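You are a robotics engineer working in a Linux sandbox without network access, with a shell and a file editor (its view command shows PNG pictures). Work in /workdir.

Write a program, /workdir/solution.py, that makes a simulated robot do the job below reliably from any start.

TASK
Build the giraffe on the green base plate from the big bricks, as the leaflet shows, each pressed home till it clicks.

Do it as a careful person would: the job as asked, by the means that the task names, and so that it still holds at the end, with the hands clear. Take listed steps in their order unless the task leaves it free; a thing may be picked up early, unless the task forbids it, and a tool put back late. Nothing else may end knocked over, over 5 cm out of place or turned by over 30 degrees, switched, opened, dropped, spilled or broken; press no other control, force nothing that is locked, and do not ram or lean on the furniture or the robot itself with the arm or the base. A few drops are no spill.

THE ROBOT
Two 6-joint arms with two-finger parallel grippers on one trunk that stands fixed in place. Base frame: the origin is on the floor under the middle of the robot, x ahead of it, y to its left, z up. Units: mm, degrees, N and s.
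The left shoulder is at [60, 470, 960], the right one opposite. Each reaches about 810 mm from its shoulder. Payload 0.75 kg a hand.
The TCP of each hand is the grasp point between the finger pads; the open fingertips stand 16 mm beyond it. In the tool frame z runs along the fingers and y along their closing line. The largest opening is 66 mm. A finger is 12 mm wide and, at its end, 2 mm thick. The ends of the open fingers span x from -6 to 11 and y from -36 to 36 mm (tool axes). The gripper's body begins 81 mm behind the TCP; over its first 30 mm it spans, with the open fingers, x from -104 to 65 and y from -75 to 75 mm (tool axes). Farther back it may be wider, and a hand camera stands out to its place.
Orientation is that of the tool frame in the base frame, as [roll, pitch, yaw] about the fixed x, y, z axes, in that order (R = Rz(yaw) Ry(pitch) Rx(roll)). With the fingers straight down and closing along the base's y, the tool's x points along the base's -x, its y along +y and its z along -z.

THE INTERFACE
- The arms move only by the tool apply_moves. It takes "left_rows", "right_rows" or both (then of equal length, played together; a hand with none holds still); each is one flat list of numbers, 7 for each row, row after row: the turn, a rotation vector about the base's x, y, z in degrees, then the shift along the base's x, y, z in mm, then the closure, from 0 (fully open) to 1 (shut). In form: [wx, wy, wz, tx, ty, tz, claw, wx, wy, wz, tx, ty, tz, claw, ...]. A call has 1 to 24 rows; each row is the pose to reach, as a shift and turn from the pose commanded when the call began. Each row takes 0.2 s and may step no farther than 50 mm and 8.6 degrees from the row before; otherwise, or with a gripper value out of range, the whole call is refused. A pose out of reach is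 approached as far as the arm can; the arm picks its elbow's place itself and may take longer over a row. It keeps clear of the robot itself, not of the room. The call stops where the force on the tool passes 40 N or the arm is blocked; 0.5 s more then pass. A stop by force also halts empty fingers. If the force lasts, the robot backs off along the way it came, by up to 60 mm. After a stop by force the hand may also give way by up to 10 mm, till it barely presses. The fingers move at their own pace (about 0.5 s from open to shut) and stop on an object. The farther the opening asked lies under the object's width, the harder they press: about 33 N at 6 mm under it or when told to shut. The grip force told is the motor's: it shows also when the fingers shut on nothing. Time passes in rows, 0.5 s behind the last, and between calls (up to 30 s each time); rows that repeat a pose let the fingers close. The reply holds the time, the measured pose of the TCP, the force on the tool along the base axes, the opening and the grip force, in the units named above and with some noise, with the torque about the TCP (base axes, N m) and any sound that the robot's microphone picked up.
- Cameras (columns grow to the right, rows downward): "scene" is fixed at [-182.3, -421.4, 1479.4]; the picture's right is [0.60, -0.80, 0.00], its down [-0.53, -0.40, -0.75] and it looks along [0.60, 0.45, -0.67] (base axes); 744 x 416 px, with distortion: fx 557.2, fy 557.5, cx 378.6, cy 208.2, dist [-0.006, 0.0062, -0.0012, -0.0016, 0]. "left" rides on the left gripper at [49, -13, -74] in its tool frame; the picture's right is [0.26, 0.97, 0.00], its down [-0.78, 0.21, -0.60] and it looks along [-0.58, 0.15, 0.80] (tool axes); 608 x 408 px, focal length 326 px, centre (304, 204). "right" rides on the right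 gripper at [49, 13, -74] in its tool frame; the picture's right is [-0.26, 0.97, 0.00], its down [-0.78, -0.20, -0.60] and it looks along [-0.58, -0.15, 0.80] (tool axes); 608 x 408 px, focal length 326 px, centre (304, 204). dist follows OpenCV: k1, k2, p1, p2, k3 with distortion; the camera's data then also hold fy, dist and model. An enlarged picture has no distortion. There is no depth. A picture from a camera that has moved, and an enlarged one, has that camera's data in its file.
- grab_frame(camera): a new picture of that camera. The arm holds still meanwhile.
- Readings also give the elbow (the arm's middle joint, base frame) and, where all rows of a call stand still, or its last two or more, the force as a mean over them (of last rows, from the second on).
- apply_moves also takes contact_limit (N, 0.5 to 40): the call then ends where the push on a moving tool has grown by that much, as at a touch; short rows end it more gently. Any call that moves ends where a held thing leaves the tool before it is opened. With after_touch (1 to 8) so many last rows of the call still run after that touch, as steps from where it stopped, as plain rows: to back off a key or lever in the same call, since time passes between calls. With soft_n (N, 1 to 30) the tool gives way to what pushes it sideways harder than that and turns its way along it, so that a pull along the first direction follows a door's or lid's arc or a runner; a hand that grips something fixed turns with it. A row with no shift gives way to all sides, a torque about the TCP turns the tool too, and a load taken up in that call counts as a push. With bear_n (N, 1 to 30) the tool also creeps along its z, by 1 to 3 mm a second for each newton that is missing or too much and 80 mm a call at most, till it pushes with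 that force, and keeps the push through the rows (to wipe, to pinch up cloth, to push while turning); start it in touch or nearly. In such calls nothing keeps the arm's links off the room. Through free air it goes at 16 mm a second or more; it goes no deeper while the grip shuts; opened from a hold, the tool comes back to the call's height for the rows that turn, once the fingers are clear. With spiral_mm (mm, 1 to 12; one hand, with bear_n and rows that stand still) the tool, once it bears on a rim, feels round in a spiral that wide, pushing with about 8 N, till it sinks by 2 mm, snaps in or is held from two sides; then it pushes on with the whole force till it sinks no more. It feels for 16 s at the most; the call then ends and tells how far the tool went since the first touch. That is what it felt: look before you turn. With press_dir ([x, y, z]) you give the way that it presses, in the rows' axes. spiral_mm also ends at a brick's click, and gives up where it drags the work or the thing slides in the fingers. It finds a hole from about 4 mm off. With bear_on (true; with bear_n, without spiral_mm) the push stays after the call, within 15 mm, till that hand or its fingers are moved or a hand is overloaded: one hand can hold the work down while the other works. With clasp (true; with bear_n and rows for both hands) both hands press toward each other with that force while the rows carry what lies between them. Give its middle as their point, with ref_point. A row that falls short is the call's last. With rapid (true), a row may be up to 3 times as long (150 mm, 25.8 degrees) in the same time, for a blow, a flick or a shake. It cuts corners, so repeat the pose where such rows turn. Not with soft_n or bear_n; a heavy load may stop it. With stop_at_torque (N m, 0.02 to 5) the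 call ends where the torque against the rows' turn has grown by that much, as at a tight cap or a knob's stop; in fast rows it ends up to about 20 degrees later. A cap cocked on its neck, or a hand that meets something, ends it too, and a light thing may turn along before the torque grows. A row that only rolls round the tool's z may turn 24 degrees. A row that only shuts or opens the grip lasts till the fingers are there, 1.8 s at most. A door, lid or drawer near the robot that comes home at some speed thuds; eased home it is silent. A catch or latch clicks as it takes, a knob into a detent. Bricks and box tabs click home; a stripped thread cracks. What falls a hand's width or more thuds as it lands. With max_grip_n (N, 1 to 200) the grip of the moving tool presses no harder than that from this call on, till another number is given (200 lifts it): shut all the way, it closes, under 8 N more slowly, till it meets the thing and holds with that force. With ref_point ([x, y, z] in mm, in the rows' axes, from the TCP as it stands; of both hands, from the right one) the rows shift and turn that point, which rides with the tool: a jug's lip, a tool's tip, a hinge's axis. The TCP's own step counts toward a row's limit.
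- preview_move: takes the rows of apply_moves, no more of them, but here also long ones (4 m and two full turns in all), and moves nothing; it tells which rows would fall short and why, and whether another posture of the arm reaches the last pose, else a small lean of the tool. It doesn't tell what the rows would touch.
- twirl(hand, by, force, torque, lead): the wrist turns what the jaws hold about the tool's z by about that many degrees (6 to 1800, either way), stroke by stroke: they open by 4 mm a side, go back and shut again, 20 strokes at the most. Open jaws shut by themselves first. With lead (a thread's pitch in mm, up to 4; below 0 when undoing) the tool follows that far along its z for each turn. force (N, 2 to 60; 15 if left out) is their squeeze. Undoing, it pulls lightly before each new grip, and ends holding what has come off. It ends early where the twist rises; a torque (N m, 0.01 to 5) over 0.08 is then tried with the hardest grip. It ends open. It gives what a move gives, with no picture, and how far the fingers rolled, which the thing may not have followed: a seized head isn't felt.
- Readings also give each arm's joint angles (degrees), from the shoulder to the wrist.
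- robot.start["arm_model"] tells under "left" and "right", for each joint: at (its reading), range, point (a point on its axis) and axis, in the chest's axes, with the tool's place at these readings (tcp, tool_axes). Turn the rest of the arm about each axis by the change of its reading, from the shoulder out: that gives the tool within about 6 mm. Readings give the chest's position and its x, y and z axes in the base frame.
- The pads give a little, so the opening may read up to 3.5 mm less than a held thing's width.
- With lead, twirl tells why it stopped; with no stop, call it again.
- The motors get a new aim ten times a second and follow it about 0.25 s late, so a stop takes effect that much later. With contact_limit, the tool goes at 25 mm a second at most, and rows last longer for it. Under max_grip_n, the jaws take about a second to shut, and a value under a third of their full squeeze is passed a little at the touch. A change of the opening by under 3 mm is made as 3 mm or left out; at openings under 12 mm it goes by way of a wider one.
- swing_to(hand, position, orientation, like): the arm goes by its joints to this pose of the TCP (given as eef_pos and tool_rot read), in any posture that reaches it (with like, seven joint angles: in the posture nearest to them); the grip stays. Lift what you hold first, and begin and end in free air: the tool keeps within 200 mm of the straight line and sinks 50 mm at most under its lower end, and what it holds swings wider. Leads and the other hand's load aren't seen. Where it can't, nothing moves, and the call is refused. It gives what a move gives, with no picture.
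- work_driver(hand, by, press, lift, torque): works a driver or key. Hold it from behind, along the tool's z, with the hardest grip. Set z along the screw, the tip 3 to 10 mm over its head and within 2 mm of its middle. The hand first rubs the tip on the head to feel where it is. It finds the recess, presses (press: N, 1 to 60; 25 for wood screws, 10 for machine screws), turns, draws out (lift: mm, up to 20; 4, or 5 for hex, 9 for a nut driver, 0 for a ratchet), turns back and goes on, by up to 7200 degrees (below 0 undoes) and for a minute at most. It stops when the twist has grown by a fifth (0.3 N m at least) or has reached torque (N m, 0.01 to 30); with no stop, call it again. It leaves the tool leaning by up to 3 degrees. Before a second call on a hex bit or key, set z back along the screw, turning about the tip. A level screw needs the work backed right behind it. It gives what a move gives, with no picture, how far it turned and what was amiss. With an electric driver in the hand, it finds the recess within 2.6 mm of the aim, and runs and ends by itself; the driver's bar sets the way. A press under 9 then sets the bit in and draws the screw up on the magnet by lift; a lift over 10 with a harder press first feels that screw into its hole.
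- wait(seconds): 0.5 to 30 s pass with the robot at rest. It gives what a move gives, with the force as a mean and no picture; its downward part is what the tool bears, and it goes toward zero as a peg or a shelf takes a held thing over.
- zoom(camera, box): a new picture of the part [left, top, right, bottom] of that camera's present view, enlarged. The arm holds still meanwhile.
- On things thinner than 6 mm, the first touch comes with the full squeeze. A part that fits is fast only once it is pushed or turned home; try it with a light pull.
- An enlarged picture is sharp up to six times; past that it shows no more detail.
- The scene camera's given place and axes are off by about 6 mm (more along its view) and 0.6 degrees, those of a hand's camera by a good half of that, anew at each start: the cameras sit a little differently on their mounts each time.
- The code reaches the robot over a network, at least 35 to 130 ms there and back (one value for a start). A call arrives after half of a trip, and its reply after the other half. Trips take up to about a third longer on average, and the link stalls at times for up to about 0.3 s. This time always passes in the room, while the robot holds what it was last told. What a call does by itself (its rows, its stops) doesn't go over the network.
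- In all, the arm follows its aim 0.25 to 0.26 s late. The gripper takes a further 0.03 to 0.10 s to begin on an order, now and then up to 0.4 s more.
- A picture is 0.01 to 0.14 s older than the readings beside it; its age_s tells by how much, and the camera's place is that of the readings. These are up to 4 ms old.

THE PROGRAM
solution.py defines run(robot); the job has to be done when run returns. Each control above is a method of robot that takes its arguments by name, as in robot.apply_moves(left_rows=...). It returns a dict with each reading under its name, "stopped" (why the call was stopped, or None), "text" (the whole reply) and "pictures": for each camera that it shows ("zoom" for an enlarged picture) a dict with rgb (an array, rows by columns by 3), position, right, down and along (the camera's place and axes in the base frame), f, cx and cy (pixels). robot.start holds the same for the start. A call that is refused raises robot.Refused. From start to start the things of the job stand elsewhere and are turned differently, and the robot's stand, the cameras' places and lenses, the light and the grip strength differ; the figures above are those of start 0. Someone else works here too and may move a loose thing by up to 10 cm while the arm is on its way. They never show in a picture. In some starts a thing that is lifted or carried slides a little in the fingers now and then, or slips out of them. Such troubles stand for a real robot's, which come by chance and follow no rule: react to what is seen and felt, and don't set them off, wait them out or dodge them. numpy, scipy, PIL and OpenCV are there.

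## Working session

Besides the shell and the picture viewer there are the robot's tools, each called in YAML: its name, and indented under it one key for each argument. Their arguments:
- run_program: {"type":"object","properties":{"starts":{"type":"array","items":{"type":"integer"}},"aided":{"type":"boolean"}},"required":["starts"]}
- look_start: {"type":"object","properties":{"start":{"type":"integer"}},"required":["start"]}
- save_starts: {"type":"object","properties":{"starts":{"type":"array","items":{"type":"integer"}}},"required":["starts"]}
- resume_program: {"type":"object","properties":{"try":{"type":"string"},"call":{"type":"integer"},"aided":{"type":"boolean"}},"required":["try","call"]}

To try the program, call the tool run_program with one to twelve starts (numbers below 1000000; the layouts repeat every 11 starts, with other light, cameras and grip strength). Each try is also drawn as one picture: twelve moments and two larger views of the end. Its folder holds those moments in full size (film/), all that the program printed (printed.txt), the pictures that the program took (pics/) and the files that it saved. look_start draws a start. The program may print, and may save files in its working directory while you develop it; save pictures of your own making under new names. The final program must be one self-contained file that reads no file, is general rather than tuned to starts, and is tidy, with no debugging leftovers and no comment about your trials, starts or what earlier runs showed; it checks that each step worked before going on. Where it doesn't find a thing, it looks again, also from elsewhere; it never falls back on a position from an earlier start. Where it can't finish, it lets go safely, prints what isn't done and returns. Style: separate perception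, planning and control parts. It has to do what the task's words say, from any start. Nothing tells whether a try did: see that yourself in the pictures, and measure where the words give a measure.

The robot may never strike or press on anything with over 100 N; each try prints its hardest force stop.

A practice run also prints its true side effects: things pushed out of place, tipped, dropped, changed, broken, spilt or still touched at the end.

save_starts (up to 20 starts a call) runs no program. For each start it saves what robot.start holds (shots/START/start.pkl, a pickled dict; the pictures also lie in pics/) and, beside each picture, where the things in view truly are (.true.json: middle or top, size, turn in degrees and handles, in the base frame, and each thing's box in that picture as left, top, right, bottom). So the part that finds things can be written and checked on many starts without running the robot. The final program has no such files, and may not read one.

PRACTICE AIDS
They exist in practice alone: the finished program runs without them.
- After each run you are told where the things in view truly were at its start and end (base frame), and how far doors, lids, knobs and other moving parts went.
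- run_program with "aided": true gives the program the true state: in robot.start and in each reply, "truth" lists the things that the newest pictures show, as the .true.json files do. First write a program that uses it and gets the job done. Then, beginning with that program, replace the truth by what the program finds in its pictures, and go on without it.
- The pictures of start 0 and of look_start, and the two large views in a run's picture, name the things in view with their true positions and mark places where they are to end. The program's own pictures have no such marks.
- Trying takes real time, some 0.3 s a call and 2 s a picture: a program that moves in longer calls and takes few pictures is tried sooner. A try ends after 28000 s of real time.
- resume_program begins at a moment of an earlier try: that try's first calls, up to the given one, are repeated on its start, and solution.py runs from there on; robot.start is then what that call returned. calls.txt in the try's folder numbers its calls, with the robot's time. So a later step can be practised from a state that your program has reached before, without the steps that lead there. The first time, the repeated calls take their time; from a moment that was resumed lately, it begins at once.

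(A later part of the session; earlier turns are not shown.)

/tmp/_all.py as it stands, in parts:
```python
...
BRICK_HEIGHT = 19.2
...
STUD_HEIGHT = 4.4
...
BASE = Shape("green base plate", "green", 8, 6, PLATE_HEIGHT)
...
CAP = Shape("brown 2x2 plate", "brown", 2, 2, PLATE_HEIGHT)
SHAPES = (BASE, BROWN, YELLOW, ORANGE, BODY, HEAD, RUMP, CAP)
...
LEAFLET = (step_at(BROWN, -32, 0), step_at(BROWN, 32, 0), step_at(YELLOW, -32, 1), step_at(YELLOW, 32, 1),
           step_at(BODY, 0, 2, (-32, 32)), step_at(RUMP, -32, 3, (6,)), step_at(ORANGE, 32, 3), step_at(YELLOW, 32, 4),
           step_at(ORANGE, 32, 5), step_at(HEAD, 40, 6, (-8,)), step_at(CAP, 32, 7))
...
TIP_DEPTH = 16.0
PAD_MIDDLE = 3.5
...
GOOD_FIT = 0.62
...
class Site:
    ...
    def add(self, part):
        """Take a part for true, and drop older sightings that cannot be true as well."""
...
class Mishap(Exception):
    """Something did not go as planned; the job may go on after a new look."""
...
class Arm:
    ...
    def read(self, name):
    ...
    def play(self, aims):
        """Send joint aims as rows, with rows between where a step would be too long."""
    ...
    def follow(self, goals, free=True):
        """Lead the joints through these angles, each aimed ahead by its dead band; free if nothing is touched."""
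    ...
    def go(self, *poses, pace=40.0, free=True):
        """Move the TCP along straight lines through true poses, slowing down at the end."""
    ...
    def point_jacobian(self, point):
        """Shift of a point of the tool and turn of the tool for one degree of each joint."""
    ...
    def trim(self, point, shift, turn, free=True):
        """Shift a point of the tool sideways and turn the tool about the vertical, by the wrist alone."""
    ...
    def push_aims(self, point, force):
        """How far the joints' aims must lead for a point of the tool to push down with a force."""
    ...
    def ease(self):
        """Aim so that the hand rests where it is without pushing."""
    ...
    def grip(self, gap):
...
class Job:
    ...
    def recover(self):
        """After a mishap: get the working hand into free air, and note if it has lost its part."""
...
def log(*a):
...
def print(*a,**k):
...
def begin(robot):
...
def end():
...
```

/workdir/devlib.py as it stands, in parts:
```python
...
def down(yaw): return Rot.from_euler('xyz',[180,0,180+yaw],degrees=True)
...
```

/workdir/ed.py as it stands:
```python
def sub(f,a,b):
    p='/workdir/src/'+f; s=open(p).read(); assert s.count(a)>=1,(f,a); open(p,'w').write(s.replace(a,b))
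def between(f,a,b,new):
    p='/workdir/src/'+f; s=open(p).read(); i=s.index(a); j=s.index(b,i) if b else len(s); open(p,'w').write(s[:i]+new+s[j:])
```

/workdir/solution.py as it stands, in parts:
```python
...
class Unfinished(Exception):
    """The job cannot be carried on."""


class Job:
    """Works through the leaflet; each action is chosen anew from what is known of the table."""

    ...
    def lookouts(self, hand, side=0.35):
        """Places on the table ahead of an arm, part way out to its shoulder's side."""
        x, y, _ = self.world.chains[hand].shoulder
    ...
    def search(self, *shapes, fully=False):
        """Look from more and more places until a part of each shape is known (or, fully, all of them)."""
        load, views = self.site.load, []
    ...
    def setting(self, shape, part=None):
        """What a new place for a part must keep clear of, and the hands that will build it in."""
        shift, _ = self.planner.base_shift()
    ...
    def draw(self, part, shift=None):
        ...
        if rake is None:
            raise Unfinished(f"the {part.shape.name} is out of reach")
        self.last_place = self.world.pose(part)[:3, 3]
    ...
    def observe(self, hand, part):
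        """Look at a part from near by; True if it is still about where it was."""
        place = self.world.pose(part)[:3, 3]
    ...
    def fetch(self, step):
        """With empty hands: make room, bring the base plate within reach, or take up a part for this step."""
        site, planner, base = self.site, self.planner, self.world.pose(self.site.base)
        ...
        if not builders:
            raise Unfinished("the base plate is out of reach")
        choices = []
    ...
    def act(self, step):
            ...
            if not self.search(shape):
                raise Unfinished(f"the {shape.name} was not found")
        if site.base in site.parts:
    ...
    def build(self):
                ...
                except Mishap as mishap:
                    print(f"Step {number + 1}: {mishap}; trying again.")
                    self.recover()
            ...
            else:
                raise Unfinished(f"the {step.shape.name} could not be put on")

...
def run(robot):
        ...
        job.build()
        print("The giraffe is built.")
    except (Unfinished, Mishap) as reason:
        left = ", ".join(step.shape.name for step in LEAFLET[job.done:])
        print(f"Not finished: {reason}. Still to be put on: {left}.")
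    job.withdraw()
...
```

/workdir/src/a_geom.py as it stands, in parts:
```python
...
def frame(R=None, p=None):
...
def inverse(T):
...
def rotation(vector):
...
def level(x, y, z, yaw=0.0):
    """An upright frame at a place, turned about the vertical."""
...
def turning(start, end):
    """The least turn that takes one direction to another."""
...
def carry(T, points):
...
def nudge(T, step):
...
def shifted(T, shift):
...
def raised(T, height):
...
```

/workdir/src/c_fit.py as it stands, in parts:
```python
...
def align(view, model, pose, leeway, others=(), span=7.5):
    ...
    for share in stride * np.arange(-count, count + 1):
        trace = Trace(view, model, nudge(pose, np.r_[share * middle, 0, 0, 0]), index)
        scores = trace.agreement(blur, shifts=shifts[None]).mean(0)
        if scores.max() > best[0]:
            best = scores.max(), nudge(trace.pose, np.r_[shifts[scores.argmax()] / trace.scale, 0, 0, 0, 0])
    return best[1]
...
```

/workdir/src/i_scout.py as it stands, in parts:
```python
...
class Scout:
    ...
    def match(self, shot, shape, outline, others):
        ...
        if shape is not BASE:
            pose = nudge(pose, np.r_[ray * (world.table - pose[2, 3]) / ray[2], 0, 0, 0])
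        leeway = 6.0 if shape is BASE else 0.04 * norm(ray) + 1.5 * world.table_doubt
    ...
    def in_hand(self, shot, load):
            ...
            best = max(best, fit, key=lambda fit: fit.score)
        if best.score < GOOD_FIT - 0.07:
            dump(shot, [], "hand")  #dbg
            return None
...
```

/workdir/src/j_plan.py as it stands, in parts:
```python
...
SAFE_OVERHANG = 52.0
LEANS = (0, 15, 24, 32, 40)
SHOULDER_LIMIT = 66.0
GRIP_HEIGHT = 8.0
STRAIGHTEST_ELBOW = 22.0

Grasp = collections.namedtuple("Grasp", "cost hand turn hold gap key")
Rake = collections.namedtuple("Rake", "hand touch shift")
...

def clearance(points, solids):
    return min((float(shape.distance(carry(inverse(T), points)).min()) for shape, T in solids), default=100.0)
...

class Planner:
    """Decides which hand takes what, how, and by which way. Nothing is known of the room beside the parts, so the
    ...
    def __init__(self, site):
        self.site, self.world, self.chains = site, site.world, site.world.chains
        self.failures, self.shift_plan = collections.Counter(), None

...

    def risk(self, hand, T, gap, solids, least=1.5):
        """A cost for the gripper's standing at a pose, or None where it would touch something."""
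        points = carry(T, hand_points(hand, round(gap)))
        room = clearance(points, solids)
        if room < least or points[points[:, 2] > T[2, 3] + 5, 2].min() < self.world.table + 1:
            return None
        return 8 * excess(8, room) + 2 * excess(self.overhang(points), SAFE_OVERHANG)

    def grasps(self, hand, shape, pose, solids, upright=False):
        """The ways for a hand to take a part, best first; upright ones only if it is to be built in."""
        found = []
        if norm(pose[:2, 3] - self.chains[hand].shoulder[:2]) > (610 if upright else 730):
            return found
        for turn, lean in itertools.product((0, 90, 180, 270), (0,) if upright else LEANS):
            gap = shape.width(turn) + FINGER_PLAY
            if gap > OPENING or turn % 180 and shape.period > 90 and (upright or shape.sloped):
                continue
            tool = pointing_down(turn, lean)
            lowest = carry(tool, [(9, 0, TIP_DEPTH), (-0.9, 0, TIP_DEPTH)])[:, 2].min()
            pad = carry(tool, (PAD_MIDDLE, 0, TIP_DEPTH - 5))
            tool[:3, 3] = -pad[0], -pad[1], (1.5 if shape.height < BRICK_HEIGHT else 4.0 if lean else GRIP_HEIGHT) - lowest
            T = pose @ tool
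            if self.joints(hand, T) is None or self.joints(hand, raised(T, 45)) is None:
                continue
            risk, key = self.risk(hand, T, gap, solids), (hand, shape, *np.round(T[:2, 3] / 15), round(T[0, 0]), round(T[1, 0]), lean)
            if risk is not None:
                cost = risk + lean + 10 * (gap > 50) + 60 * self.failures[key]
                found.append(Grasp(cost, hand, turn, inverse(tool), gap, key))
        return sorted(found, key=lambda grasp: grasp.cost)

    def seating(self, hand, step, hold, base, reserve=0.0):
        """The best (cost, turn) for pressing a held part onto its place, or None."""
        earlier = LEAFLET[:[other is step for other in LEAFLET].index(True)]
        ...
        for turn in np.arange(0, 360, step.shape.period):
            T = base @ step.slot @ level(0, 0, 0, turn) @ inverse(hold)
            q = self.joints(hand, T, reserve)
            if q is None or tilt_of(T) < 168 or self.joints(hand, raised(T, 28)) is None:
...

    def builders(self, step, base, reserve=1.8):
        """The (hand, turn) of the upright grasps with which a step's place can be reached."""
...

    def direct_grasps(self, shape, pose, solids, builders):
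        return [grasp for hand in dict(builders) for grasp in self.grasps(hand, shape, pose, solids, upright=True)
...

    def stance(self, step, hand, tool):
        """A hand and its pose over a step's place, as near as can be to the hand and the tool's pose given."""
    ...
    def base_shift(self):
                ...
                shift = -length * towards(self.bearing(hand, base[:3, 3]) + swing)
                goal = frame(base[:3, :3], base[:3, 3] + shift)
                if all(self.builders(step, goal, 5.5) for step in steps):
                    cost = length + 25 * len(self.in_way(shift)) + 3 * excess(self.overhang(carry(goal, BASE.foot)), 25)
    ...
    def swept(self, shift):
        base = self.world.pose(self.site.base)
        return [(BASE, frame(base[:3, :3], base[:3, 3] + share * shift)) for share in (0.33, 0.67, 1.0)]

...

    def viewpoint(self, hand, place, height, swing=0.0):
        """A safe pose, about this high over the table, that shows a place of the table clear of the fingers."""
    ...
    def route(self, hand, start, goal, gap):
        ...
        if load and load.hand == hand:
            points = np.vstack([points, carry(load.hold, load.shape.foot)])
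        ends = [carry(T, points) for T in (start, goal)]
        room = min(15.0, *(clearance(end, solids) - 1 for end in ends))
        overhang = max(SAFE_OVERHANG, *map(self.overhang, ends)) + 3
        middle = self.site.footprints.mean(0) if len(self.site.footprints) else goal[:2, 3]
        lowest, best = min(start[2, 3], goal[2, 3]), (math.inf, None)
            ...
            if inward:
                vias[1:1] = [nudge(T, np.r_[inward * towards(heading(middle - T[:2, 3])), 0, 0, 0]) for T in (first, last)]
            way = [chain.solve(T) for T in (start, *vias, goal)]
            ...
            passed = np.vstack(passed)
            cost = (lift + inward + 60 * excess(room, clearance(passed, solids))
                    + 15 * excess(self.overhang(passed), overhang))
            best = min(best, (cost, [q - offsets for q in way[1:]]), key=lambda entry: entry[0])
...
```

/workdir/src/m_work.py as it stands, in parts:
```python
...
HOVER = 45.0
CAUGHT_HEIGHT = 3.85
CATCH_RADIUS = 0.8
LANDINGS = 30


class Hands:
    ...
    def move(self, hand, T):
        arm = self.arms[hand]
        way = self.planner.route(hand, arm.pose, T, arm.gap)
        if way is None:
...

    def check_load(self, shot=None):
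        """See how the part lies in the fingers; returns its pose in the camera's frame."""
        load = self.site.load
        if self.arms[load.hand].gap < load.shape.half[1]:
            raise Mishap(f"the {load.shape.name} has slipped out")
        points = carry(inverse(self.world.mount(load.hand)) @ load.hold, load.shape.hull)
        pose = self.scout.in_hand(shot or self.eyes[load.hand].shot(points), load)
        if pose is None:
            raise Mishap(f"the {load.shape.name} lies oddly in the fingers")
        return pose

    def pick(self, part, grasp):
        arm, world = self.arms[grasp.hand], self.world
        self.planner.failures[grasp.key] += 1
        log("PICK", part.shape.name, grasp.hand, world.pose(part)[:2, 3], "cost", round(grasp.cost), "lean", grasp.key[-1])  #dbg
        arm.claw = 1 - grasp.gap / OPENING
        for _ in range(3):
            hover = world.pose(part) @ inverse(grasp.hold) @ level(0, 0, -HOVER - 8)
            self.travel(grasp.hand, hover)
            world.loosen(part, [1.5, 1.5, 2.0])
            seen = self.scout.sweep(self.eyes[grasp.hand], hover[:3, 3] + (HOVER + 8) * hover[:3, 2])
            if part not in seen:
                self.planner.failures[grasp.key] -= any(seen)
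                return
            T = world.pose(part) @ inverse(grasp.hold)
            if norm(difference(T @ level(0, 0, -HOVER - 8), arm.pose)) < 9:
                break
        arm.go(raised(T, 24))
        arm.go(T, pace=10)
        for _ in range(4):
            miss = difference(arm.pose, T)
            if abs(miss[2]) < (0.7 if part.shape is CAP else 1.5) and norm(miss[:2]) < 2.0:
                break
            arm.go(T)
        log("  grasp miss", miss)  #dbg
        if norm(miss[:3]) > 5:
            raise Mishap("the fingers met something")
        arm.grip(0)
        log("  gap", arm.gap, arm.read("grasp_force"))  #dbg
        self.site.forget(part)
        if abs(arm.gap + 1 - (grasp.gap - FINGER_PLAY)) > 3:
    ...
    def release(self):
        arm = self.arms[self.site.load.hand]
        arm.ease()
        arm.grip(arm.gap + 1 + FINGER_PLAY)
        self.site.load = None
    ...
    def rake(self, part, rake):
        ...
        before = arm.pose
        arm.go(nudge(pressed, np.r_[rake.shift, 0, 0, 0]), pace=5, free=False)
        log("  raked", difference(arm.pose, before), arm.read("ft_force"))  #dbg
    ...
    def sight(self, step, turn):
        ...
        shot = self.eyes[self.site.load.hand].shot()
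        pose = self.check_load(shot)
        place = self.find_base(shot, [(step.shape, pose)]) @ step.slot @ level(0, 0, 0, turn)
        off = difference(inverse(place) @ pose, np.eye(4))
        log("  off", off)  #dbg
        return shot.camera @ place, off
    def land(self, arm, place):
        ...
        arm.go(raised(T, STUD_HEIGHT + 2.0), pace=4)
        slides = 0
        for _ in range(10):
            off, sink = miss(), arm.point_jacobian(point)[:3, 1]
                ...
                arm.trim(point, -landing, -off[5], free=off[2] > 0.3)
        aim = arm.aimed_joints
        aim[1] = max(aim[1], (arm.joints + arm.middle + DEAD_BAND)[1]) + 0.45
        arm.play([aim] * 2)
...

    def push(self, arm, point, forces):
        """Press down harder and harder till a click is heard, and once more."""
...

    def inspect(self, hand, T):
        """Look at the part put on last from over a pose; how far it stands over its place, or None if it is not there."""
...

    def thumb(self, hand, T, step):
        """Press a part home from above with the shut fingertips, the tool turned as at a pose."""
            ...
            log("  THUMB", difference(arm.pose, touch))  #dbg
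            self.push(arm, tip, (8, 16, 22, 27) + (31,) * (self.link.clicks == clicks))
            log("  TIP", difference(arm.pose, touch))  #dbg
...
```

```bash
cd /workdir && cat > /tmp/e2.py <<'E'
import sys; sys.path.insert(0,'/workdir')
from ed import *
f='j_plan.py'
sub(f,'''LEANS = (0, 15, 24, 32, 40)
''','''LEANS = (0, 15, 24, 32, 40)
BOX_TURNS = Rotation.create_group("O").as_matrix().round()
HOVER = 45.0
''')
between(f,'def clearance(points','class Planner','''def open_gap(shape, hold):
    """The fingers' opening with which a part is taken or let go."""
    return shape.size[np.abs(hold[1, :3]).argmax()] + FINGER_PLAY


@functools.lru_cache(None)
def holds(shape, box, leans):
    """The ways for the fingers to lie on a part whose upright axes are BOX_TURNS[box]: (turn, lean, pose in the tool)."""
    R, found = BOX_TURNS[box], []
    height, standing = np.abs(R[:, 2]) @ shape.size, R[2, 2] > 0
    core = (np.array([7.0, 0.0, 4.0]) - shape.middle) @ R * (shape.sloped and not standing)
    for turn, lean in itertools.product((0, 90, 180, 270), leans):
        tool, along = pointing_down(turn, lean), towards(turn)
        lowest = carry(tool, [(9, 0, TIP_DEPTH), (-0.9, 0, TIP_DEPTH)])[:, 2].min()
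        tips = 1.5 if height < BRICK_HEIGHT else max(4.0 if lean else GRIP_HEIGHT, height - 24)
        pad = carry(tool, (PAD_MIDDLE, 0, TIP_DEPTH - 5))
        tool[:3, 3] = along * ((core - pad) @ along) + [0, 0, tips - lowest - height / 2]
        hold = inverse(frame(R, shape.middle) @ tool)
        if open_gap(shape, hold) <= OPENING and not (shape.sloped and abs(hold[1, 0]) > 0.5 and not R[1, 2]):
            found.append((turn, lean, hold))
    return found


def releases(hand, shape, hold):
    """The poses over a level frame on the table in which a held part can be let go, each with a cost, best first.
    If it cannot be set down upright, it is tipped as far as can be and left to fall on its nearest face."""
    points = hand_points(hand, round(open_gap(shape, hold)))
    margins, points, found = np.where(points[:, 2] < -10, 9.0, 0.5), carry(inverse(hold), points), []
    ups = [pointing_down(0, lean)[2, :3] @ rotation([roll, 0, 0]) @ hold[:3, :3]
           for lean in range(-40, 73, 8) for roll in (0, -25, 25, -45, 45, -62, 62)]
    for up in [np.array([0.0, 0.0, 1.0])] + ups:
        rest, face = lying(shape, turning(up, (0, 0, 1)), np.zeros(3), 0.0), shape.face_toward(-up)
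        drop, lean = excess((margins - carry(rest, points)[:, 2]).max(), 0), arc(-hold[2, :3] @ up)
        if drop < 25 and lean < 76:
            found.append((2 * arc(-face[2]) + arc(-face @ up) + 3 * drop + 0.5 * lean, raised(rest, drop)))
        if up[2] == 1 and drop < 6 and lean < 50:
            break
    return sorted(found, key=lambda entry: entry[0])


''')
sub(f,'''self.failures, self.shift_plan = collections.Counter(), None''','''self.failures, self.shift_plan, self.tried_places = collections.Counter(), None, []''')
between(f,'    def risk(self','    def seating','''    def risk(self, hand, T, gap, solids, least=1.5):
        """A cost for the gripper's standing at a pose, or None where it would touch something."""
        own = hand_points(hand, round(gap))
        points = carry(T, own)
        room = clearance(points, solids)
        if room < least or (points[:, 2] < self.world.table + np.where(own[:, 2] < -10, 6, -3)).any():
            return None
        return 8 * excess(8, room) + 2 * excess(self.overhang(points), SAFE_OVERHANG)

    def can_come(self, hand, T, gap, solids):
        """Whether a hand can come to a pose along its fingers and leave it upward."""
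        return (self.joints(hand, raised(T, HOVER)) is not None and (T[2, 2] < -0.99 or self.joints(
            hand, backed(T, HOVER)) is not None and self.risk(hand, backed(T, HOVER), gap, solids) is not None))

    def grasps(self, hand, shape, pose, solids, upright=False, reserve=0.0):
        """The ways for a hand to take a part; upright ones only if it is to be built in."""
        if norm(pose[:2, 3] - self.chains[hand].shoulder[:2]) > (610 if upright else 730):
            return
        box = int(np.argmax(BOX_TURNS[:, :, 2] @ pose[2, :3] + 0.001 * BOX_TURNS.trace(axis1=1, axis2=2)))
        for turn, lean, hold in holds(shape, box, (0,) if upright else LEANS if tilt_of(pose) < 5 else range(-40, 41, 10)):
            T, gap = pose @ inverse(hold), open_gap(shape, hold)
            if upright and turn % 180 and shape.period > 90 or self.joints(hand, T, reserve) is None:
                continue
            risk = self.risk(hand, T, gap, solids, 1.5 + 1.6 * reserve)
            if risk is not None and self.can_come(hand, T, gap, solids):
                key = (hand, shape, *np.round(T[:2, 3] / 15), round(T[0, 0]), round(T[1, 0]), lean)
                yield Grasp(risk + 180 - tilt_of(T) + 10 * (gap > 50) + 60 * self.failures[key], hand, turn, hold, key)

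    def all_grasps(self, shape, pose, solids, reserve=0.0):
        return [grasp for hand in self.chains for grasp in self.grasps(hand, shape, pose, solids, reserve=reserve)]

''')
sub(f,'"cost hand turn hold gap key")','"cost hand turn hold key")')
between(f,'            T = base @ step.slot @ level(0, 0, 0, turn) @ inverse(hold)','    def builders','''            place = base @ step.slot @ level(0, 0, 0, turn)
            T = place @ inverse(hold)
            q = self.joints(hand, T, reserve)
            if q is None or tilt_of(T) < 168 or self.joints(hand, raised(T, 28)) is None:
                continue
            risk = self.risk(hand, T, open_gap(step.shape, hold), solids, 0.3)
            in_sight_line = excess(-np.mean(step.spots, 0)[0] * (base[:3, 0] @ T[:3, 0]), 0)
            if risk is not None and (step.shape.period == 90 or abs(hold[1, 1]) > 0.8):
                found.append((risk + 0.05 * abs(q[5]) + 2 * excess(35, q[2]) + 5 * in_sight_line, turn))
        return min(found, default=None)

''')
sub(f,'''            place = base @ step.slot @ level(0, 0, 0, turn)
            T = place @ inverse(hold)
''','''            T = base @ step.slot @ level(0, 0, 0, turn) @ inverse(hold)
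''')
between(f,'    def direct_grasps','    def stance','''    def direct_grasps(self, shape, pose, solids, builders, reserve=0.0):
        return [grasp for hand in dict(builders) for grasp in self.grasps(hand, shape, pose, solids, True, reserve)
                if (hand, grasp.turn) in builders]

    def moves_needed(self, shape, pose, solids, builders, reserve=0.0):
        """How often a part at a pose has to be set down before it can be built in (3: no hand can take it), and a cost."""
        for count in range(3):
            hands = [hand for hand in self.chains if (hand in dict(builders)) == (count == 1)]
            grasps = ([grasp for hand in hands for grasp in self.grasps(hand, shape, pose, solids, reserve=reserve)] if count
                      else self.direct_grasps(shape, pose, solids, builders, reserve))
            if grasps:
                return count, min(grasp.cost for grasp in grasps)
        return 3, 0.0

    def free_places(self, shape, start, solids, builders):
        """Points of the table where there is room for a part, with a cost each, best first."""
        ground = self.site.footprints
        front = np.c_[np.full(len(ground), ground[:, 0].min()), ground[:, 1].clip(None, ground[:, 1].max() - 120)]
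        ground = cv2.convexHull(np.vstack([ground, front]).astype(np.float32))[:, 0].astype(float)
        grid = np.array(list(itertools.product(*(np.arange(low, high, 12.0) for low, high in zip(ground.min(0), ground.max(0))))))
        grid = np.c_[grid, np.full(len(grid), self.world.table)][outside(ground, grid) < -18]
        room = np.min([s.distance(carry(inverse(T), grid + [0, 0, 2])) for s, T in solids], 0) - shape.half[1]
        reach = np.min([np.linalg.norm((grid - self.chains[h].shoulder)[:, :2], axis=1) for h in dict(builders) or self.chains], 0)
        cost = 0.15 * np.linalg.norm(grid - start, axis=1) + 3 * (35 - room).clip(0) + 2 * (reach - 565).clip(0)
        cost += sum(100 * (np.linalg.norm((grid - place)[:, :2], axis=1) < 18) for place in self.tried_places)
        return [(cost[i], grid[i]) for i in np.argsort(cost) if room[i] > 14]

    def resting_place(self, hand, shape, hold, rest, places, solids, builders, worst):
        """The cost and pose for letting a part go where it then needs the fewest moves, worst at the most."""
        tool, gap, best = rest @ inverse(hold), open_gap(shape, hold), (math.inf, None)
        span = 600 + 200 * math.sin(math.radians(tilt_of(tool)))
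        for cost, place in [entry for entry in places if norm((entry[1] - self.chains[hand].shoulder)[:2]) < span][:250]:
            if cost > best[0]:
                break
            for swing in (0, -30, 30, -60, 60, -90, 90, -135, 135, 180):
                pose = level(*place, self.bearing(hand, place) + swing - heading(tool[:3, 2] - tool[:3, 0]))
                T = pose @ tool
                risk = None if self.joints(hand, T, 0.5) is None else self.risk(hand, T, gap, solids, 4.0)
                if (risk is None or cost + 0.5 * risk > best[0] or not self.can_come(hand, T, gap, solids)
                        or clearance(carry(pose @ rest, shape.points[::6]), solids) < 12):
                    continue
                moves, effort = self.moves_needed(shape, pose, solids, builders)
                total = cost + 0.5 * risk + 0.5 * effort + 400 * moves + 0.1 * abs(swing)
                if moves <= worst and total < best[0]:
                    total += 150 * (self.moves_needed(shape, pose, solids, builders, 1.5)[0] > moves)
                    best = min(best, (total, pose @ rest), key=lambda entry: entry[0])
        return best

    def putting(self, hand, shape, hold, start, solids, builders, worst=3):
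        """The cost and pose for putting a held part back on the table, the best of a few ways to let it go."""
        places, found = self.free_places(shape, start, solids, builders), []
        for cost, rest in releases(hand, shape, hold)[:12]:
            more, pose = self.resting_place(hand, shape, hold, rest, places, solids, builders, worst)
            found += [(cost + more, pose)] * (pose is not None)
            if len(found) == 4:
                break
        return min(found, key=lambda entry: entry[0], default=(math.inf, None))

    def moving_grasp(self, part, solids, builders, worst):
        """The grasp by which a part on the table comes to a place that leaves the fewest moves, or None."""
        pose, shape = self.world.pose(part), part.shape
        grasps = sorted(self.all_grasps(shape, pose, self.site.solids(but=part)), key=lambda grasp: grasp.cost)

        def cost(grasp, allowed):
            return grasp.cost + self.putting(grasp.hand, shape, grasp.hold, pose[:3, 3], solids + [(shape, pose)], builders, allowed)[0]

        if part.fallen is None:
            return next((grasp for allowed in range(worst + 1) for grasp in grasps if cost(grasp, allowed) < math.inf), None)
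        grasps.sort(key=lambda grasp: grasp.cost + min([math.inf] + [c for c, _ in releases(grasp.hand, shape, grasp.hold)]))
        costs = [(cost(grasp, 3), grasp) for grasp in grasps[:5]]
        return min((entry for entry in costs if entry[0] < math.inf), key=lambda entry: entry[0], default=(0, None))[1]

    def gets_shut_in(self, part):
        """Whether no hand can take a part once the next one is built in, so that it had better be moved now."""
        site, pose = self.site, self.world.pose(part)
        next_one = self.finished(self.world.pose(site.base), len(site.built) + 1)

        def is_free(solids):
            return any(any(self.grasps(hand, part.shape, pose, solids, reserve=0.5)) for hand in self.chains)

        return not is_free(site.solids(but=part) + next_one) and (
            is_free(site.solids(but=part)) or not is_free(site.solids_of(site.base) + next_one))

''')
sub(f,'''                goal = frame(base[:3, :3], base[:3, 3] + shift)
''','''                goal = shifted(base, shift)
''')
between(f,'        return [(BASE, frame(base[:3, :3], base[:3, 3] + share','    def viewpoint','''        return [(BASE, shifted(base, share * shift)) for share in (0.33, 0.67, 1.0)]

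    def pulls(self, part):
        """The shifts by which a brick can be drawn over free table toward a shoulder, with a cost each."""
        pose, shape, solids = self.world.pose(part), part.shape, self.site.solids(but=part)
        points, later = carry(pose, shape.points[::6]), solids + self.finished(self.world.pose(self.site.base))
        room = min(3.0, clearance(points, solids) - 1)
        for hand, swing, length in itertools.product(self.chains, (0, -35, 35, -70, 70), (30, 55, 80)):
            pull = -length * towards(self.bearing(hand, pose[:3, 3]) + swing)
            way = np.vstack([points + share * pull for share in (0.25, 0.5, 0.75, 1.0)])
            if clearance(way, solids) > room and self.site.beyond(way) < max(10, self.site.beyond(points)):
                shut_in = not self.all_grasps(shape, shifted(pose, pull), later, 2.0)
                yield 0.5 * length + 0.3 * abs(swing) + 200 * shut_in, pull

    def rake(self, part, shift=None):
        """How shut fingertips on its top can draw a part over the table: by a shift, or else to where it can be taken."""
        pose, shape, best = self.world.pose(part), part.shape, (math.inf, None)
        lanes = itertools.product((-48, -16, 16, 48), (-32, 32)) if shape is BASE else [(6 * shape.sloped, 0)]
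        spots = [carry(pose, (x, y, shape.height)) for x, y in lanes]
        if tilt_of(pose) > 5:
            spots = [np.append(carry(pose, shape.middle)[:2], carry(pose, shape.corners)[:, 2].max())]
        loose = self.site.solids(but=part)
        solids, pulls = loose + self.site.solids_of(part)[1:], list(self.pulls(part)) if shift is None else [(0.0, shift)]
        for spot, hand, lean, swing in itertools.product(spots, self.chains, (*LEANS, 46), (0, -35, 35)):
            tool = pointing_down(self.bearing(hand, spot) + swing, lean)
            tool[:3, 3] = spot - carry(tool, (PAD_MIDDLE + 2.5 * (lean > 0), 0, TIP_DEPTH))
            tool[2, 3] += spot[2] - carry(tool, (9, 0, TIP_DEPTH))[2]
            risk = None if any(self.joints(hand, raised(tool, z)) is None for z in (-3, 30)) else self.risk(hand, tool, 0, solids, 5.0)
            for cost, pull in pulls if risk is not None else ():
                cost += risk + lean + 0.2 * abs(swing) + 0.5 * abs(np.cross(spot - pose[:3, 3], pull)[2]) / norm(pull)
                if cost < best[0] and self.joints(hand, shifted(tool, pull)) is not None and all(
                        self.risk(hand, shifted(tool, share * pull), 0, loose, 4.0) is not None for share in (0.33, 0.67, 1.0)):
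                    best = cost, Rake(hand, tool, pull)
        return best[1]

''')
sub(f,'''        room = min(15.0, *(clearance(end, solids) - 1 for end in ends))
''','''        room = min(15.0, *(clearance(end, solids) - 1 for end in ends))
        floor = min(self.world.table + 25, *(end[:, 2].min() - 1 for end in ends))
''')
sub(f,'''            points = np.vstack([points, carry(load.hold, load.shape.foot)])''','''            points = np.vstack([points, carry(load.hold, load.shape.foot), carry(load.hold, load.shape.corners)])''')
sub(f,'''            cost = (lift + inward + 60 * excess(room, clearance(passed, solids))
''','''            cost = (lift + inward + 60 * (excess(room, clearance(passed, solids)) + excess(floor, passed[:, 2].min()))
''')
sub(f,'nudge(T, np.r_[inward * towards(heading(middle - T[:2, 3])), 0, 0, 0])','shifted(T, inward * towards(heading(middle - T[:2, 3])))')
sub('i_scout.py','nudge(pose, np.r_[ray * (world.table - pose[2, 3]) / ray[2], 0, 0, 0])','shifted(pose, ray * (world.table - pose[2, 3]) / ray[2])')
sub('c_fit.py','nudge(pose, np.r_[share * middle, 0, 0, 0])','shifted(pose, share * middle)')
sub('c_fit.py','nudge(trace.pose, np.r_[shifts[scores.argmax()] / trace.scale, 0, 0, 0, 0])','shifted(trace.pose, np.append(shifts[scores.argmax()] / trace.scale, 0))')
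E
python /tmp/e2.py
```

```text
(no output)
```

```bash
cd /workdir && cat > /tmp/e3.py <<'E'
import sys; sys.path.insert(0,'/workdir')
from ed import *
sub('j_plan.py','np.where(own[:, 2] < -10, 6, -3)','np.where(own[:, 2] < -10, 6, 0)')
f='m_work.py'
sub(f,'''HOVER = 45.0
CAUGHT_HEIGHT = 3.85
CATCH_RADIUS = 0.8
LANDINGS = 30
''','''CAUGHT_HEIGHT = 3.85
CATCH_RADIUS = 0.8
LANDINGS = 24
EMPTY_GAP = 5.0
''')
between(f,'    def check_load','    def rake','''    def check_load(self, shot=None):
        """See how the part lies in the fingers; returns its pose in the camera's frame, or None if it lies oddly."""
        load = self.site.load
        if self.arms[load.hand].gap < EMPTY_GAP:
            raise Mishap(f"the {load.shape.name} has slipped out")
        points = carry(inverse(self.world.mount(load.hand)) @ load.hold, load.shape.hull)
        return self.scout.in_hand(shot or self.eyes[load.hand].shot(points), load)

    def pick(self, part, grasp):
        """Look at a part once more from over it, take it and lift it."""
        arm, world, gap = self.arms[grasp.hand], self.world, open_gap(part.shape, grasp.hold)
        self.planner.failures[grasp.key] += 1
        log("PICK", part.shape.name, grasp.hand, world.pose(part)[:2, 3], "cost", round(grasp.cost), "lean", grasp.key[-1], "FALLEN" * (part.fallen is not None))  #dbg
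        arm.claw = 1 - gap / OPENING
        for _ in range(3):
            self.travel(grasp.hand, backed(world.pose(part) @ inverse(grasp.hold), HOVER + 8))
            world.loosen(part, [1.5, 1.5, 2.0])
            if part not in self.scout.sweep(self.eyes[grasp.hand], world.pose(part)[:3, 3]):
                return self.site.forget(part)
            T = world.pose(part) @ inverse(grasp.hold)
            if norm(difference(backed(T, HOVER + 8), arm.pose)) < 9:
                break
        if self.planner.risk(grasp.hand, T, gap, self.site.solids(but=part), 0.5) is None:
            return None
        arm.go(backed(T, 26))
        arm.go(T, pace=10)
        for _ in range(4):
            miss = difference(arm.pose, T)
            if abs(miss[2]) < (0.7 if part.shape is CAP else 1.5) and norm(miss[:2]) < 2.0:
                break
            arm.go(T)
        log("  grasp miss", miss)  #dbg
        self.site.forget(part)
        if norm(miss[:3]) > 5:
            raise Mishap("the fingers met something")
        arm.grip(0)
        log("  gap", arm.gap, arm.read("grasp_force"))  #dbg
        if not -7 < arm.gap - (gap - FINGER_PLAY) < 2:
            arm.grip(gap)
            raise Mishap(f"the {part.shape.name} was missed")
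        hold = inverse(arm.pose) @ world.pose(part)
        hold[1, 3] -= carry(hold, part.shape.middle)[1]
        self.site.load = Load(grasp.hand, part.shape, hold, world.pose(part))
        arm.go(raised(arm.pose, HOVER), pace=20)
        self.check_load()
        self.planner.failures[grasp.key] -= self.site.load.measured
        return None

    def release(self):
        arm = self.arms[self.site.load.hand]
        arm.ease()
        arm.grip(arm.gap + 1 + FINGER_PLAY)
        self.site.load = None
        arm.go(backed(arm.pose, 12), backed(arm.pose, 30), raised(backed(arm.pose, 30), HOVER - 30), pace=15)

    def set_down(self, pose):
        """Let the held part go at a pose; unless it surely stands there, it is left to be looked for."""
        load = self.site.load
        arm = self.arms[load.hand]
        log("SET DOWN", load.shape.name, pose[:3, 3] - [0, 0, self.world.table], round(tilt_of(pose)), "lean", round(180 - tilt_of(pose @ inverse(load.hold))))  #dbg
        self.travel(load.hand, raised(pose @ inverse(load.hold), HOVER))
        self.check_load()
        T = pose @ inverse(load.hold)
        arm.go(raised(T, 8), pace=20)
        arm.go(raised(T, -1), pace=5, free=False)
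        part, self.site.last_loss = Part(load.shape), pose[:3, 3]
        self.world.put(part, arm.pose @ load.hold, [3.0, 3.0, 5.0])
        log("  down miss", difference(arm.pose, T))  #dbg
        self.release()
        if load.measured and tilt_of(pose) < 3 and pose[2, 3] < self.world.table + 6:
            self.site.add(part)

''')
between(f,'        arm.go(nudge(pressed','        arm.ease()\n        arm.go(raised(arm.pose, 35)','''        arm.go(shifted(pressed, rake.shift), pace=5, free=False)
        log("  raked", difference(arm.pose, before), arm.read("ft_force"))  #dbg
        pose = shifted(self.world.pose(part), (arm.pose - before)[:3, 3] * [1, 1, 0])
        self.world.put(part, pose, [8.0, 8.0, 20.0])
        part.fallen = None if part.fallen is None else pose
''')
sub(f,'''        pose = self.check_load(shot)
''','''        pose = self.check_load(shot)
        if pose is None:
            raise Mishap(f"the {step.shape.name} lies oddly in the fingers")
''')
between(f,'        slides = 0\n','        aim = arm.aimed_joints\n        aim[1]','''        slides, asked = 0, math.inf
        for _ in range(10):
            off, sink = miss(), arm.point_jacobian(point)[:3, 1]
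            landing = off[:3] - sink * max(off[2], 0) / sink[2]
            log("   at", off, "landing", landing[:2])  #dbg
            if off[2] > 12:
                raise Mishap("something lies on the part's place")
            slides += off[2] < 0.15 or off[2] > asked
            if slides > 2 or off[2] < CAUGHT_HEIGHT - STUD_HEIGHT:
                break
            if off[2] > 1.5 and norm(landing[:2]) < 1.2:
                asked = off[2] - 0.2
                arm.follow([arm.joints + (0.8 - off[2]) / sink[2] * np.eye(6)[1]], free=not slides)
            elif norm(landing[:2]) < 0.4 and abs(off[5]) < 0.6:
                break
            else:
                asked = math.inf
                arm.trim(point, -0.8 * landing, -0.8 * off[5], free=off[2] > 0.3 and not slides)
''')
between(f,'    def push(self','    def inspect','''    def push(self, arm, point, forces, clicks):
        """Press down harder and harder till there have been more clicks than a count, and once more."""
        aim, height = arm.aimed_joints, carry(arm.pose, point)[2]
        for force in forces:
            clicked = self.link.clicks > clicks
            arm.play([aim + arm.push_aims(point, force)] * 2)
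            log("   push", force, carry(arm.pose, point), arm.read("ft_force"), self.link.clicks)  #dbg
            if clicked or carry(arm.pose, point)[2] < height - 9:
                break

    def seat(self, step, turn):
        """Set the held part on its studs, trying round about until they catch, and press it down.
        It is left there once it has clicked, or else when it seems caught but does not go home in the fingers."""
        load, clicks, pushes = self.site.load, self.link.clicks, 0
        arm = self.arms[load.hand]
        log("SEAT", step.shape.name, load.hand, turn)  #dbg
        place = self.world.pose(self.site.base) @ step.slot @ level(0, 0, 0, turn)
        self.travel(load.hand, raised(place @ inverse(load.hold), 26))
        place, off = self.sight(step, turn)
        for attempt in range(LANDINGS):
            if tilt_of(place @ inverse(load.hold)) < 166:
                break
            stray = 0.25 * math.sqrt(excess(attempt, 4))
            self.land(arm, shifted(place, stray * towards(137.5 * attempt)))
            place, off = self.sight(step, turn)
            if off[2] > CAUGHT_HEIGHT - 0.3 and norm(off[:2]) < CATCH_RADIUS + 0.2 + stray:
                self.push(arm, load.hold[:3, 3], (6,), clicks)
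                place, off = self.sight(step, turn)
            if self.link.clicks > clicks or off[2] < CAUGHT_HEIGHT + 0.1 and norm(off[:2]) < CATCH_RADIUS + stray:
                log("  CAUGHT after", attempt + 1)  #dbg
                self.push(arm, load.hold[:3, 3], (5, 10, 15, 20, 24, 28), clicks)
                if self.link.clicks > clicks:
                    return
                arm.ease()
                pushes += 1
                place, off = self.sight(step, turn)
                if off[2] < 1.5 or pushes > 1 and off[2] < CAUGHT_HEIGHT - 0.3 and norm(off[:2]) < CATCH_RADIUS:
                    return
        raise Mishap(f"the {step.shape.name} would not catch on its studs")

''')
between(f,'        arm = self.arms[hand]\n        if self.busy != hand or norm','    def thumb','''        for height in (HOVER, HOVER + 30):
            if self.busy != hand or norm(difference(raised(T, height), self.arms[hand].pose)) > 15:
                self.travel(hand, raised(T, height))
            shot = self.eyes[hand].shot()
            rise = self.scout.last_built(shot, self.find_base(shot))
            if rise is not None:
                return rise
        return None

''')
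sub(f,'(8, 16, 22, 27) + (31,) * (self.link.clicks == clicks))','(8, 16, 22, 27) + (31,) * (self.link.clicks == clicks), self.link.clicks)')
sub('i_scout.py','''        if best.score < GOOD_FIT - 0.07:
''','''        load.measured = best.score > GOOD_FIT - 0.07
        if not load.measured:
''')
E
python /tmp/e3.py; cat > src/n_job.py <<'E'
# ---------------------------------------------------------------- the job

MOST_ACTIONS = 30
MOST_DETOURS = 6
SEATED_RISE = 2.6


class Unfinished(Exception):
    """The job cannot be carried on."""


class Job:
    """Works through the leaflet; each action is chosen anew from what is known of the table."""

    def __init__(self, robot):
        self.hands = Hands(robot)
        self.site, self.world, self.planner = self.hands.site, self.hands.world, self.hands.planner
        self.unfound = collections.Counter()
        self.done = self.clicks = self.pressed = self.detours = 0

    def lookouts(self, hand, side=0.35):
        """Places on the table ahead of an arm, part way out to its shoulder's side."""
        x, y, _ = self.world.chains[hand].shoulder
        return [np.array([x + ahead, side * y, 0]) for ahead in (270, 370, 470, 560)]

    def survey(self):
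        self.hands.wake()
        for hand in HANDS:
            self.hands.calibrate(hand, self.lookouts(hand)[::-1])
            for place in self.lookouts(hand):
                if self.hands.look_at(hand, place):
                    self.hands.scout.sweep(self.hands.eyes[hand])
        self.search(SHAPES, fully=True)
        self.site.note_ground()
        if self.site.base in self.site.parts and self.world.pose(self.site.base)[0, 0] < 0:
            self.world.mean[self.world.slots[self.site.base][2]] += 180
        log("table", self.world.table, [(h, self.world.offsets(h)) for h in HANDS], +self.site.missing())  #dbg

    def search(self, shapes, fully=False):
        """Look from more and more places until a part of each shape is known (or, fully, all of them)."""
        site, views = self.site, []
        if site.last_loss is not None:
            for x, y, height, swing in ((0, 0, 200, 0), (-80, 0, 200, 0), (80, 0, 200, 0), (0, 120, 240, 0), (0, -120, 240, 0),
                                        (0, 0, 200, 70), (0, 0, 200, -70)):
                place = site.last_loss + [x, y, 0]
                views += [(min(HANDS, key=lambda hand: norm(place - self.world.chains[hand].shoulder)), place, height, swing)]
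        for side, swing in ((0.05, 0), (0.35, 30), (0.7, 0), (0.35, -30), (0.1, 60)):
            views += [(hand, place, SURVEY_HEIGHT, swing) for hand in HANDS for place in self.lookouts(hand, side)]
        for hand, place, height, swing in views:
            missing, known = site.missing(), {part.shape for part in site.parts}
            if all(missing[shape] <= 0 or not fully and shape in known for shape in shapes):
                break
            hand = site.load.hand if site.load else hand
            log("SEARCH", [s.name for s in shapes if missing[s] > 0], hand, place)  #dbg
            if any(self.hands.look_at(hand, place, lift, swing) for lift in (height, SURVEY_HEIGHT)):
                self.hands.scout.sweep(self.hands.eyes[hand])

    def setting(self, shape, part=None):
        """What a new place for a part must keep clear of, and the hands that will build it in."""
        shift, _ = self.planner.base_shift()
        base = shifted(self.world.pose(self.site.base), shift)
        count = next(count for count in range(len(self.site.built), len(LEAFLET)) if LEAFLET[count].shape is shape)
        solids = self.site.solids(but=part) + self.planner.swept(shift) + self.planner.finished(base, count)
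        return solids, self.planner.builders(LEAFLET[count], base)

    def shift_part(self, part, worst=2):
        """Take up a part for which there is a place with at most that many moves to go, or else rake it nearer;
        False if neither can be done."""
        grasp = self.planner.moving_grasp(part, *self.setting(part.shape, part), worst)
        if grasp:
            self.hands.pick(part, grasp)
        return grasp is not None or self.draw(part)

    def draw(self, part, shift=None):
        rake = self.planner.rake(part, shift)
        if rake and self.observe(rake.hand, part):
            self.hands.rake(part, self.planner.rake(part, shift) or rake)
            self.observe(rake.hand, part)
        return rake is not None

    def observe(self, hand, part):
        """Look at a part from near by; True if it is still about where it was."""
        place = self.world.pose(part)[:3, 3]
        for height, swing in ((130, 0), (190, 0), (130, 40), (SURVEY_HEIGHT, 0)):
            if self.hands.look_at(hand, place, height, swing) and part in self.hands.scout.sweep(self.hands.eyes[hand], place):
                return norm(self.world.pose(part)[:3, 3] - place) < 12
            if part not in self.site.parts:
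                return False
        self.site.forget(part)
        return False

    def free(self, part, worst):
        """Move a part on, or else one of the parts next to it."""
        place = self.world.pose(part)[:3, 3]
        gaps = {other: norm(self.world.pose(other)[:3, 3] - place) - other.shape.radius for other in self.site.loose}
        neighbours = [other for other in sorted(gaps, key=gaps.get) if other is not part and gaps[other] < 90]
        if not self.shift_part(part, worst) and not any(self.shift_part(other) for other in neighbours):
            raise Unfinished(f"the {part.shape.name} is out of reach")

    def tidy(self, step):
        """Right a fallen part, or move one that the next step would shut in; False if there is no call for it."""
        for part in self.site.loose:
            if part.fallen is not None and self.shift_part(part):
                return True
        at_risk = [part for part in self.site.loose if self.detours < MOST_DETOURS and self.planner.gets_shut_in(part)]
        if [part.shape for part in at_risk] == [step.shape] and self.fetch_one(step, at_risk, or_give_up=False):
            return True
        self.detours += bool(at_risk)
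        return any(self.shift_part(part) for part in at_risk)

    def fetch(self, step):
        """With empty hands: make room, bring the base plate within reach, or take up a part for this step."""
        site, planner = self.site, self.planner
        shift, in_way = planner.base_shift()
        if shift.any() and (any(self.shift_part(part) for part in in_way) or self.draw(site.base, shift)):
            return
        builders = planner.builders(step, self.world.pose(site.base))
        if not builders:
            raise Unfinished("the base plate is out of reach")
        needs = {part: planner.moves_needed(part.shape, self.world.pose(part), site.solids(but=part), builders)
                 for part in site.loose if part.shape is step.shape and part.fallen is None}
        chosen = min(needs, key=needs.get, default=next(part for part in site.loose if part.shape is step.shape))
        for part in site.loose:
            if part.fallen is not None and self.shift_part(part):
                return
        for part in site.loose:
            if part is not chosen and self.detours < MOST_DETOURS and planner.gets_shut_in(part) and self.shift_part(part):
                self.detours += 1
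                return
        moves = needs.get(chosen, (3,))[0]
        if moves:
            self.free(chosen, moves - 1)
        else:
            grasps = planner.direct_grasps(step.shape, self.world.pose(chosen), site.solids(but=chosen), builders)
            self.hands.pick(chosen, min(grasps, key=lambda grasp: grasp.cost))

    def deliver(self, step):
        """With a part in hand: build it in if that is due and can be done, or else put it down at a better place."""
        load, planner = self.site.load, self.planner
        due = load.measured and load.shape is step.shape and not planner.base_shift()[0].any()
        seating = planner.seating(load.hand, step, load.hold, self.world.pose(self.site.base)) if due else None
        if not seating or self.failed_seats > 1:
            return self.put_down()
        self.clicks, self.pressed = self.hands.link.clicks, 0
        try:
            self.hands.seat(step, seating[1])
        except Mishap:
            if self.hands.link.clicks == self.clicks:
                self.failed_seats += 1
                raise
        self.site.set_built(len(self.site.built) + 1)
        return self.hands.release()

    def put_down(self):
        load, self.failed_seats = self.site.load, 0
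        here = self.hands.arms[load.hand].pose[:3, 3]
        pose = self.planner.putting(load.hand, load.shape, load.hold, here, *self.setting(load.shape))[1]
        pose = load.origin if pose is None else pose
        self.planner.tried_places.append(pose[:3, 3])
        self.hands.set_down(pose)

    def settle(self, step):
        """See that a part that was put on has clicked and sits flat; press it again if not, or take it for loose."""
        hand = self.hands.busy or HANDS[0]
        stance = self.planner.stance(step, hand, self.hands.arms[hand].pose)
        if stance is None:
            raise Unfinished("the base plate is out of reach")
        rise, clicked = self.hands.inspect(*stance), self.hands.link.clicks > self.clicks
        if rise is None:
            home = clicked
        else:
            home = rise < SEATED_RISE and (clicked or self.pressed > 1)
        if home:
            log("BUILT", step.shape.name, self.hands.link.clicks - self.clicks)  #dbg
            self.done += 1
        elif rise is not None and self.pressed < 2 + clicked:
            self.pressed += 1
            self.hands.thumb(*stance, step)
        else:
            self.site.set_built(self.done)
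            part = Part(step.shape, raised(self.world.pose(self.site.base) @ step.slot, 3))
            self.world.put(part, part.fallen)
            self.site.add(part)
            raise Mishap(f"the {step.shape.name} has not gone home")

    def act(self, step):
        site = self.site
        action = self.deliver if site.load else self.settle if len(site.built) > self.done else self.fetch
        if action == self.fetch:
            self.search(site.missing() - self.unfound, fully=True)
            self.unfound = +site.missing()
        for shape in [BASE] + [step.shape] * (action == self.fetch):
            self.search([shape])
            if all(part.shape is not shape for part in site.parts):
                raise Unfinished(f"the {shape.name} was not found")
        if site.base in site.parts:
            site.note_ground()
            action(step)

    def build(self):
        self.survey()
        for number, step in enumerate(LEAFLET):
            self.detours, self.planner.tried_places = 0, []
            for _ in range(MOST_ACTIONS):
                try:
                    self.act(step)
                except Mishap as mishap:
                    print(f"Step {number + 1}: {mishap}; trying again.")
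                    self.hands.recover()
                if self.done > number:
                    break
            else:
                raise Unfinished(f"the {step.shape.name} could not be put on")

    def withdraw(self):
        """Put down what is still held and take the working hand away."""
        for _ in range(3):
            try:
                if self.site.load:
                    self.put_down()
                return self.hands.park()
            except Mishap:
                self.hands.recover()


def run(robot):
    begin(robot)  #dbg
    job = Job(robot)
    try:
        job.build()
        print("The giraffe is built.")
    except (Unfinished, Mishap) as reason:
        left = ", ".join(step.shape.name for step in LEAFLET[job.done:])
        print(f"Not finished: {reason}. Still to be put on: {left}.")
    finally:
        job.withdraw()
E
```

```text
(no output)
```

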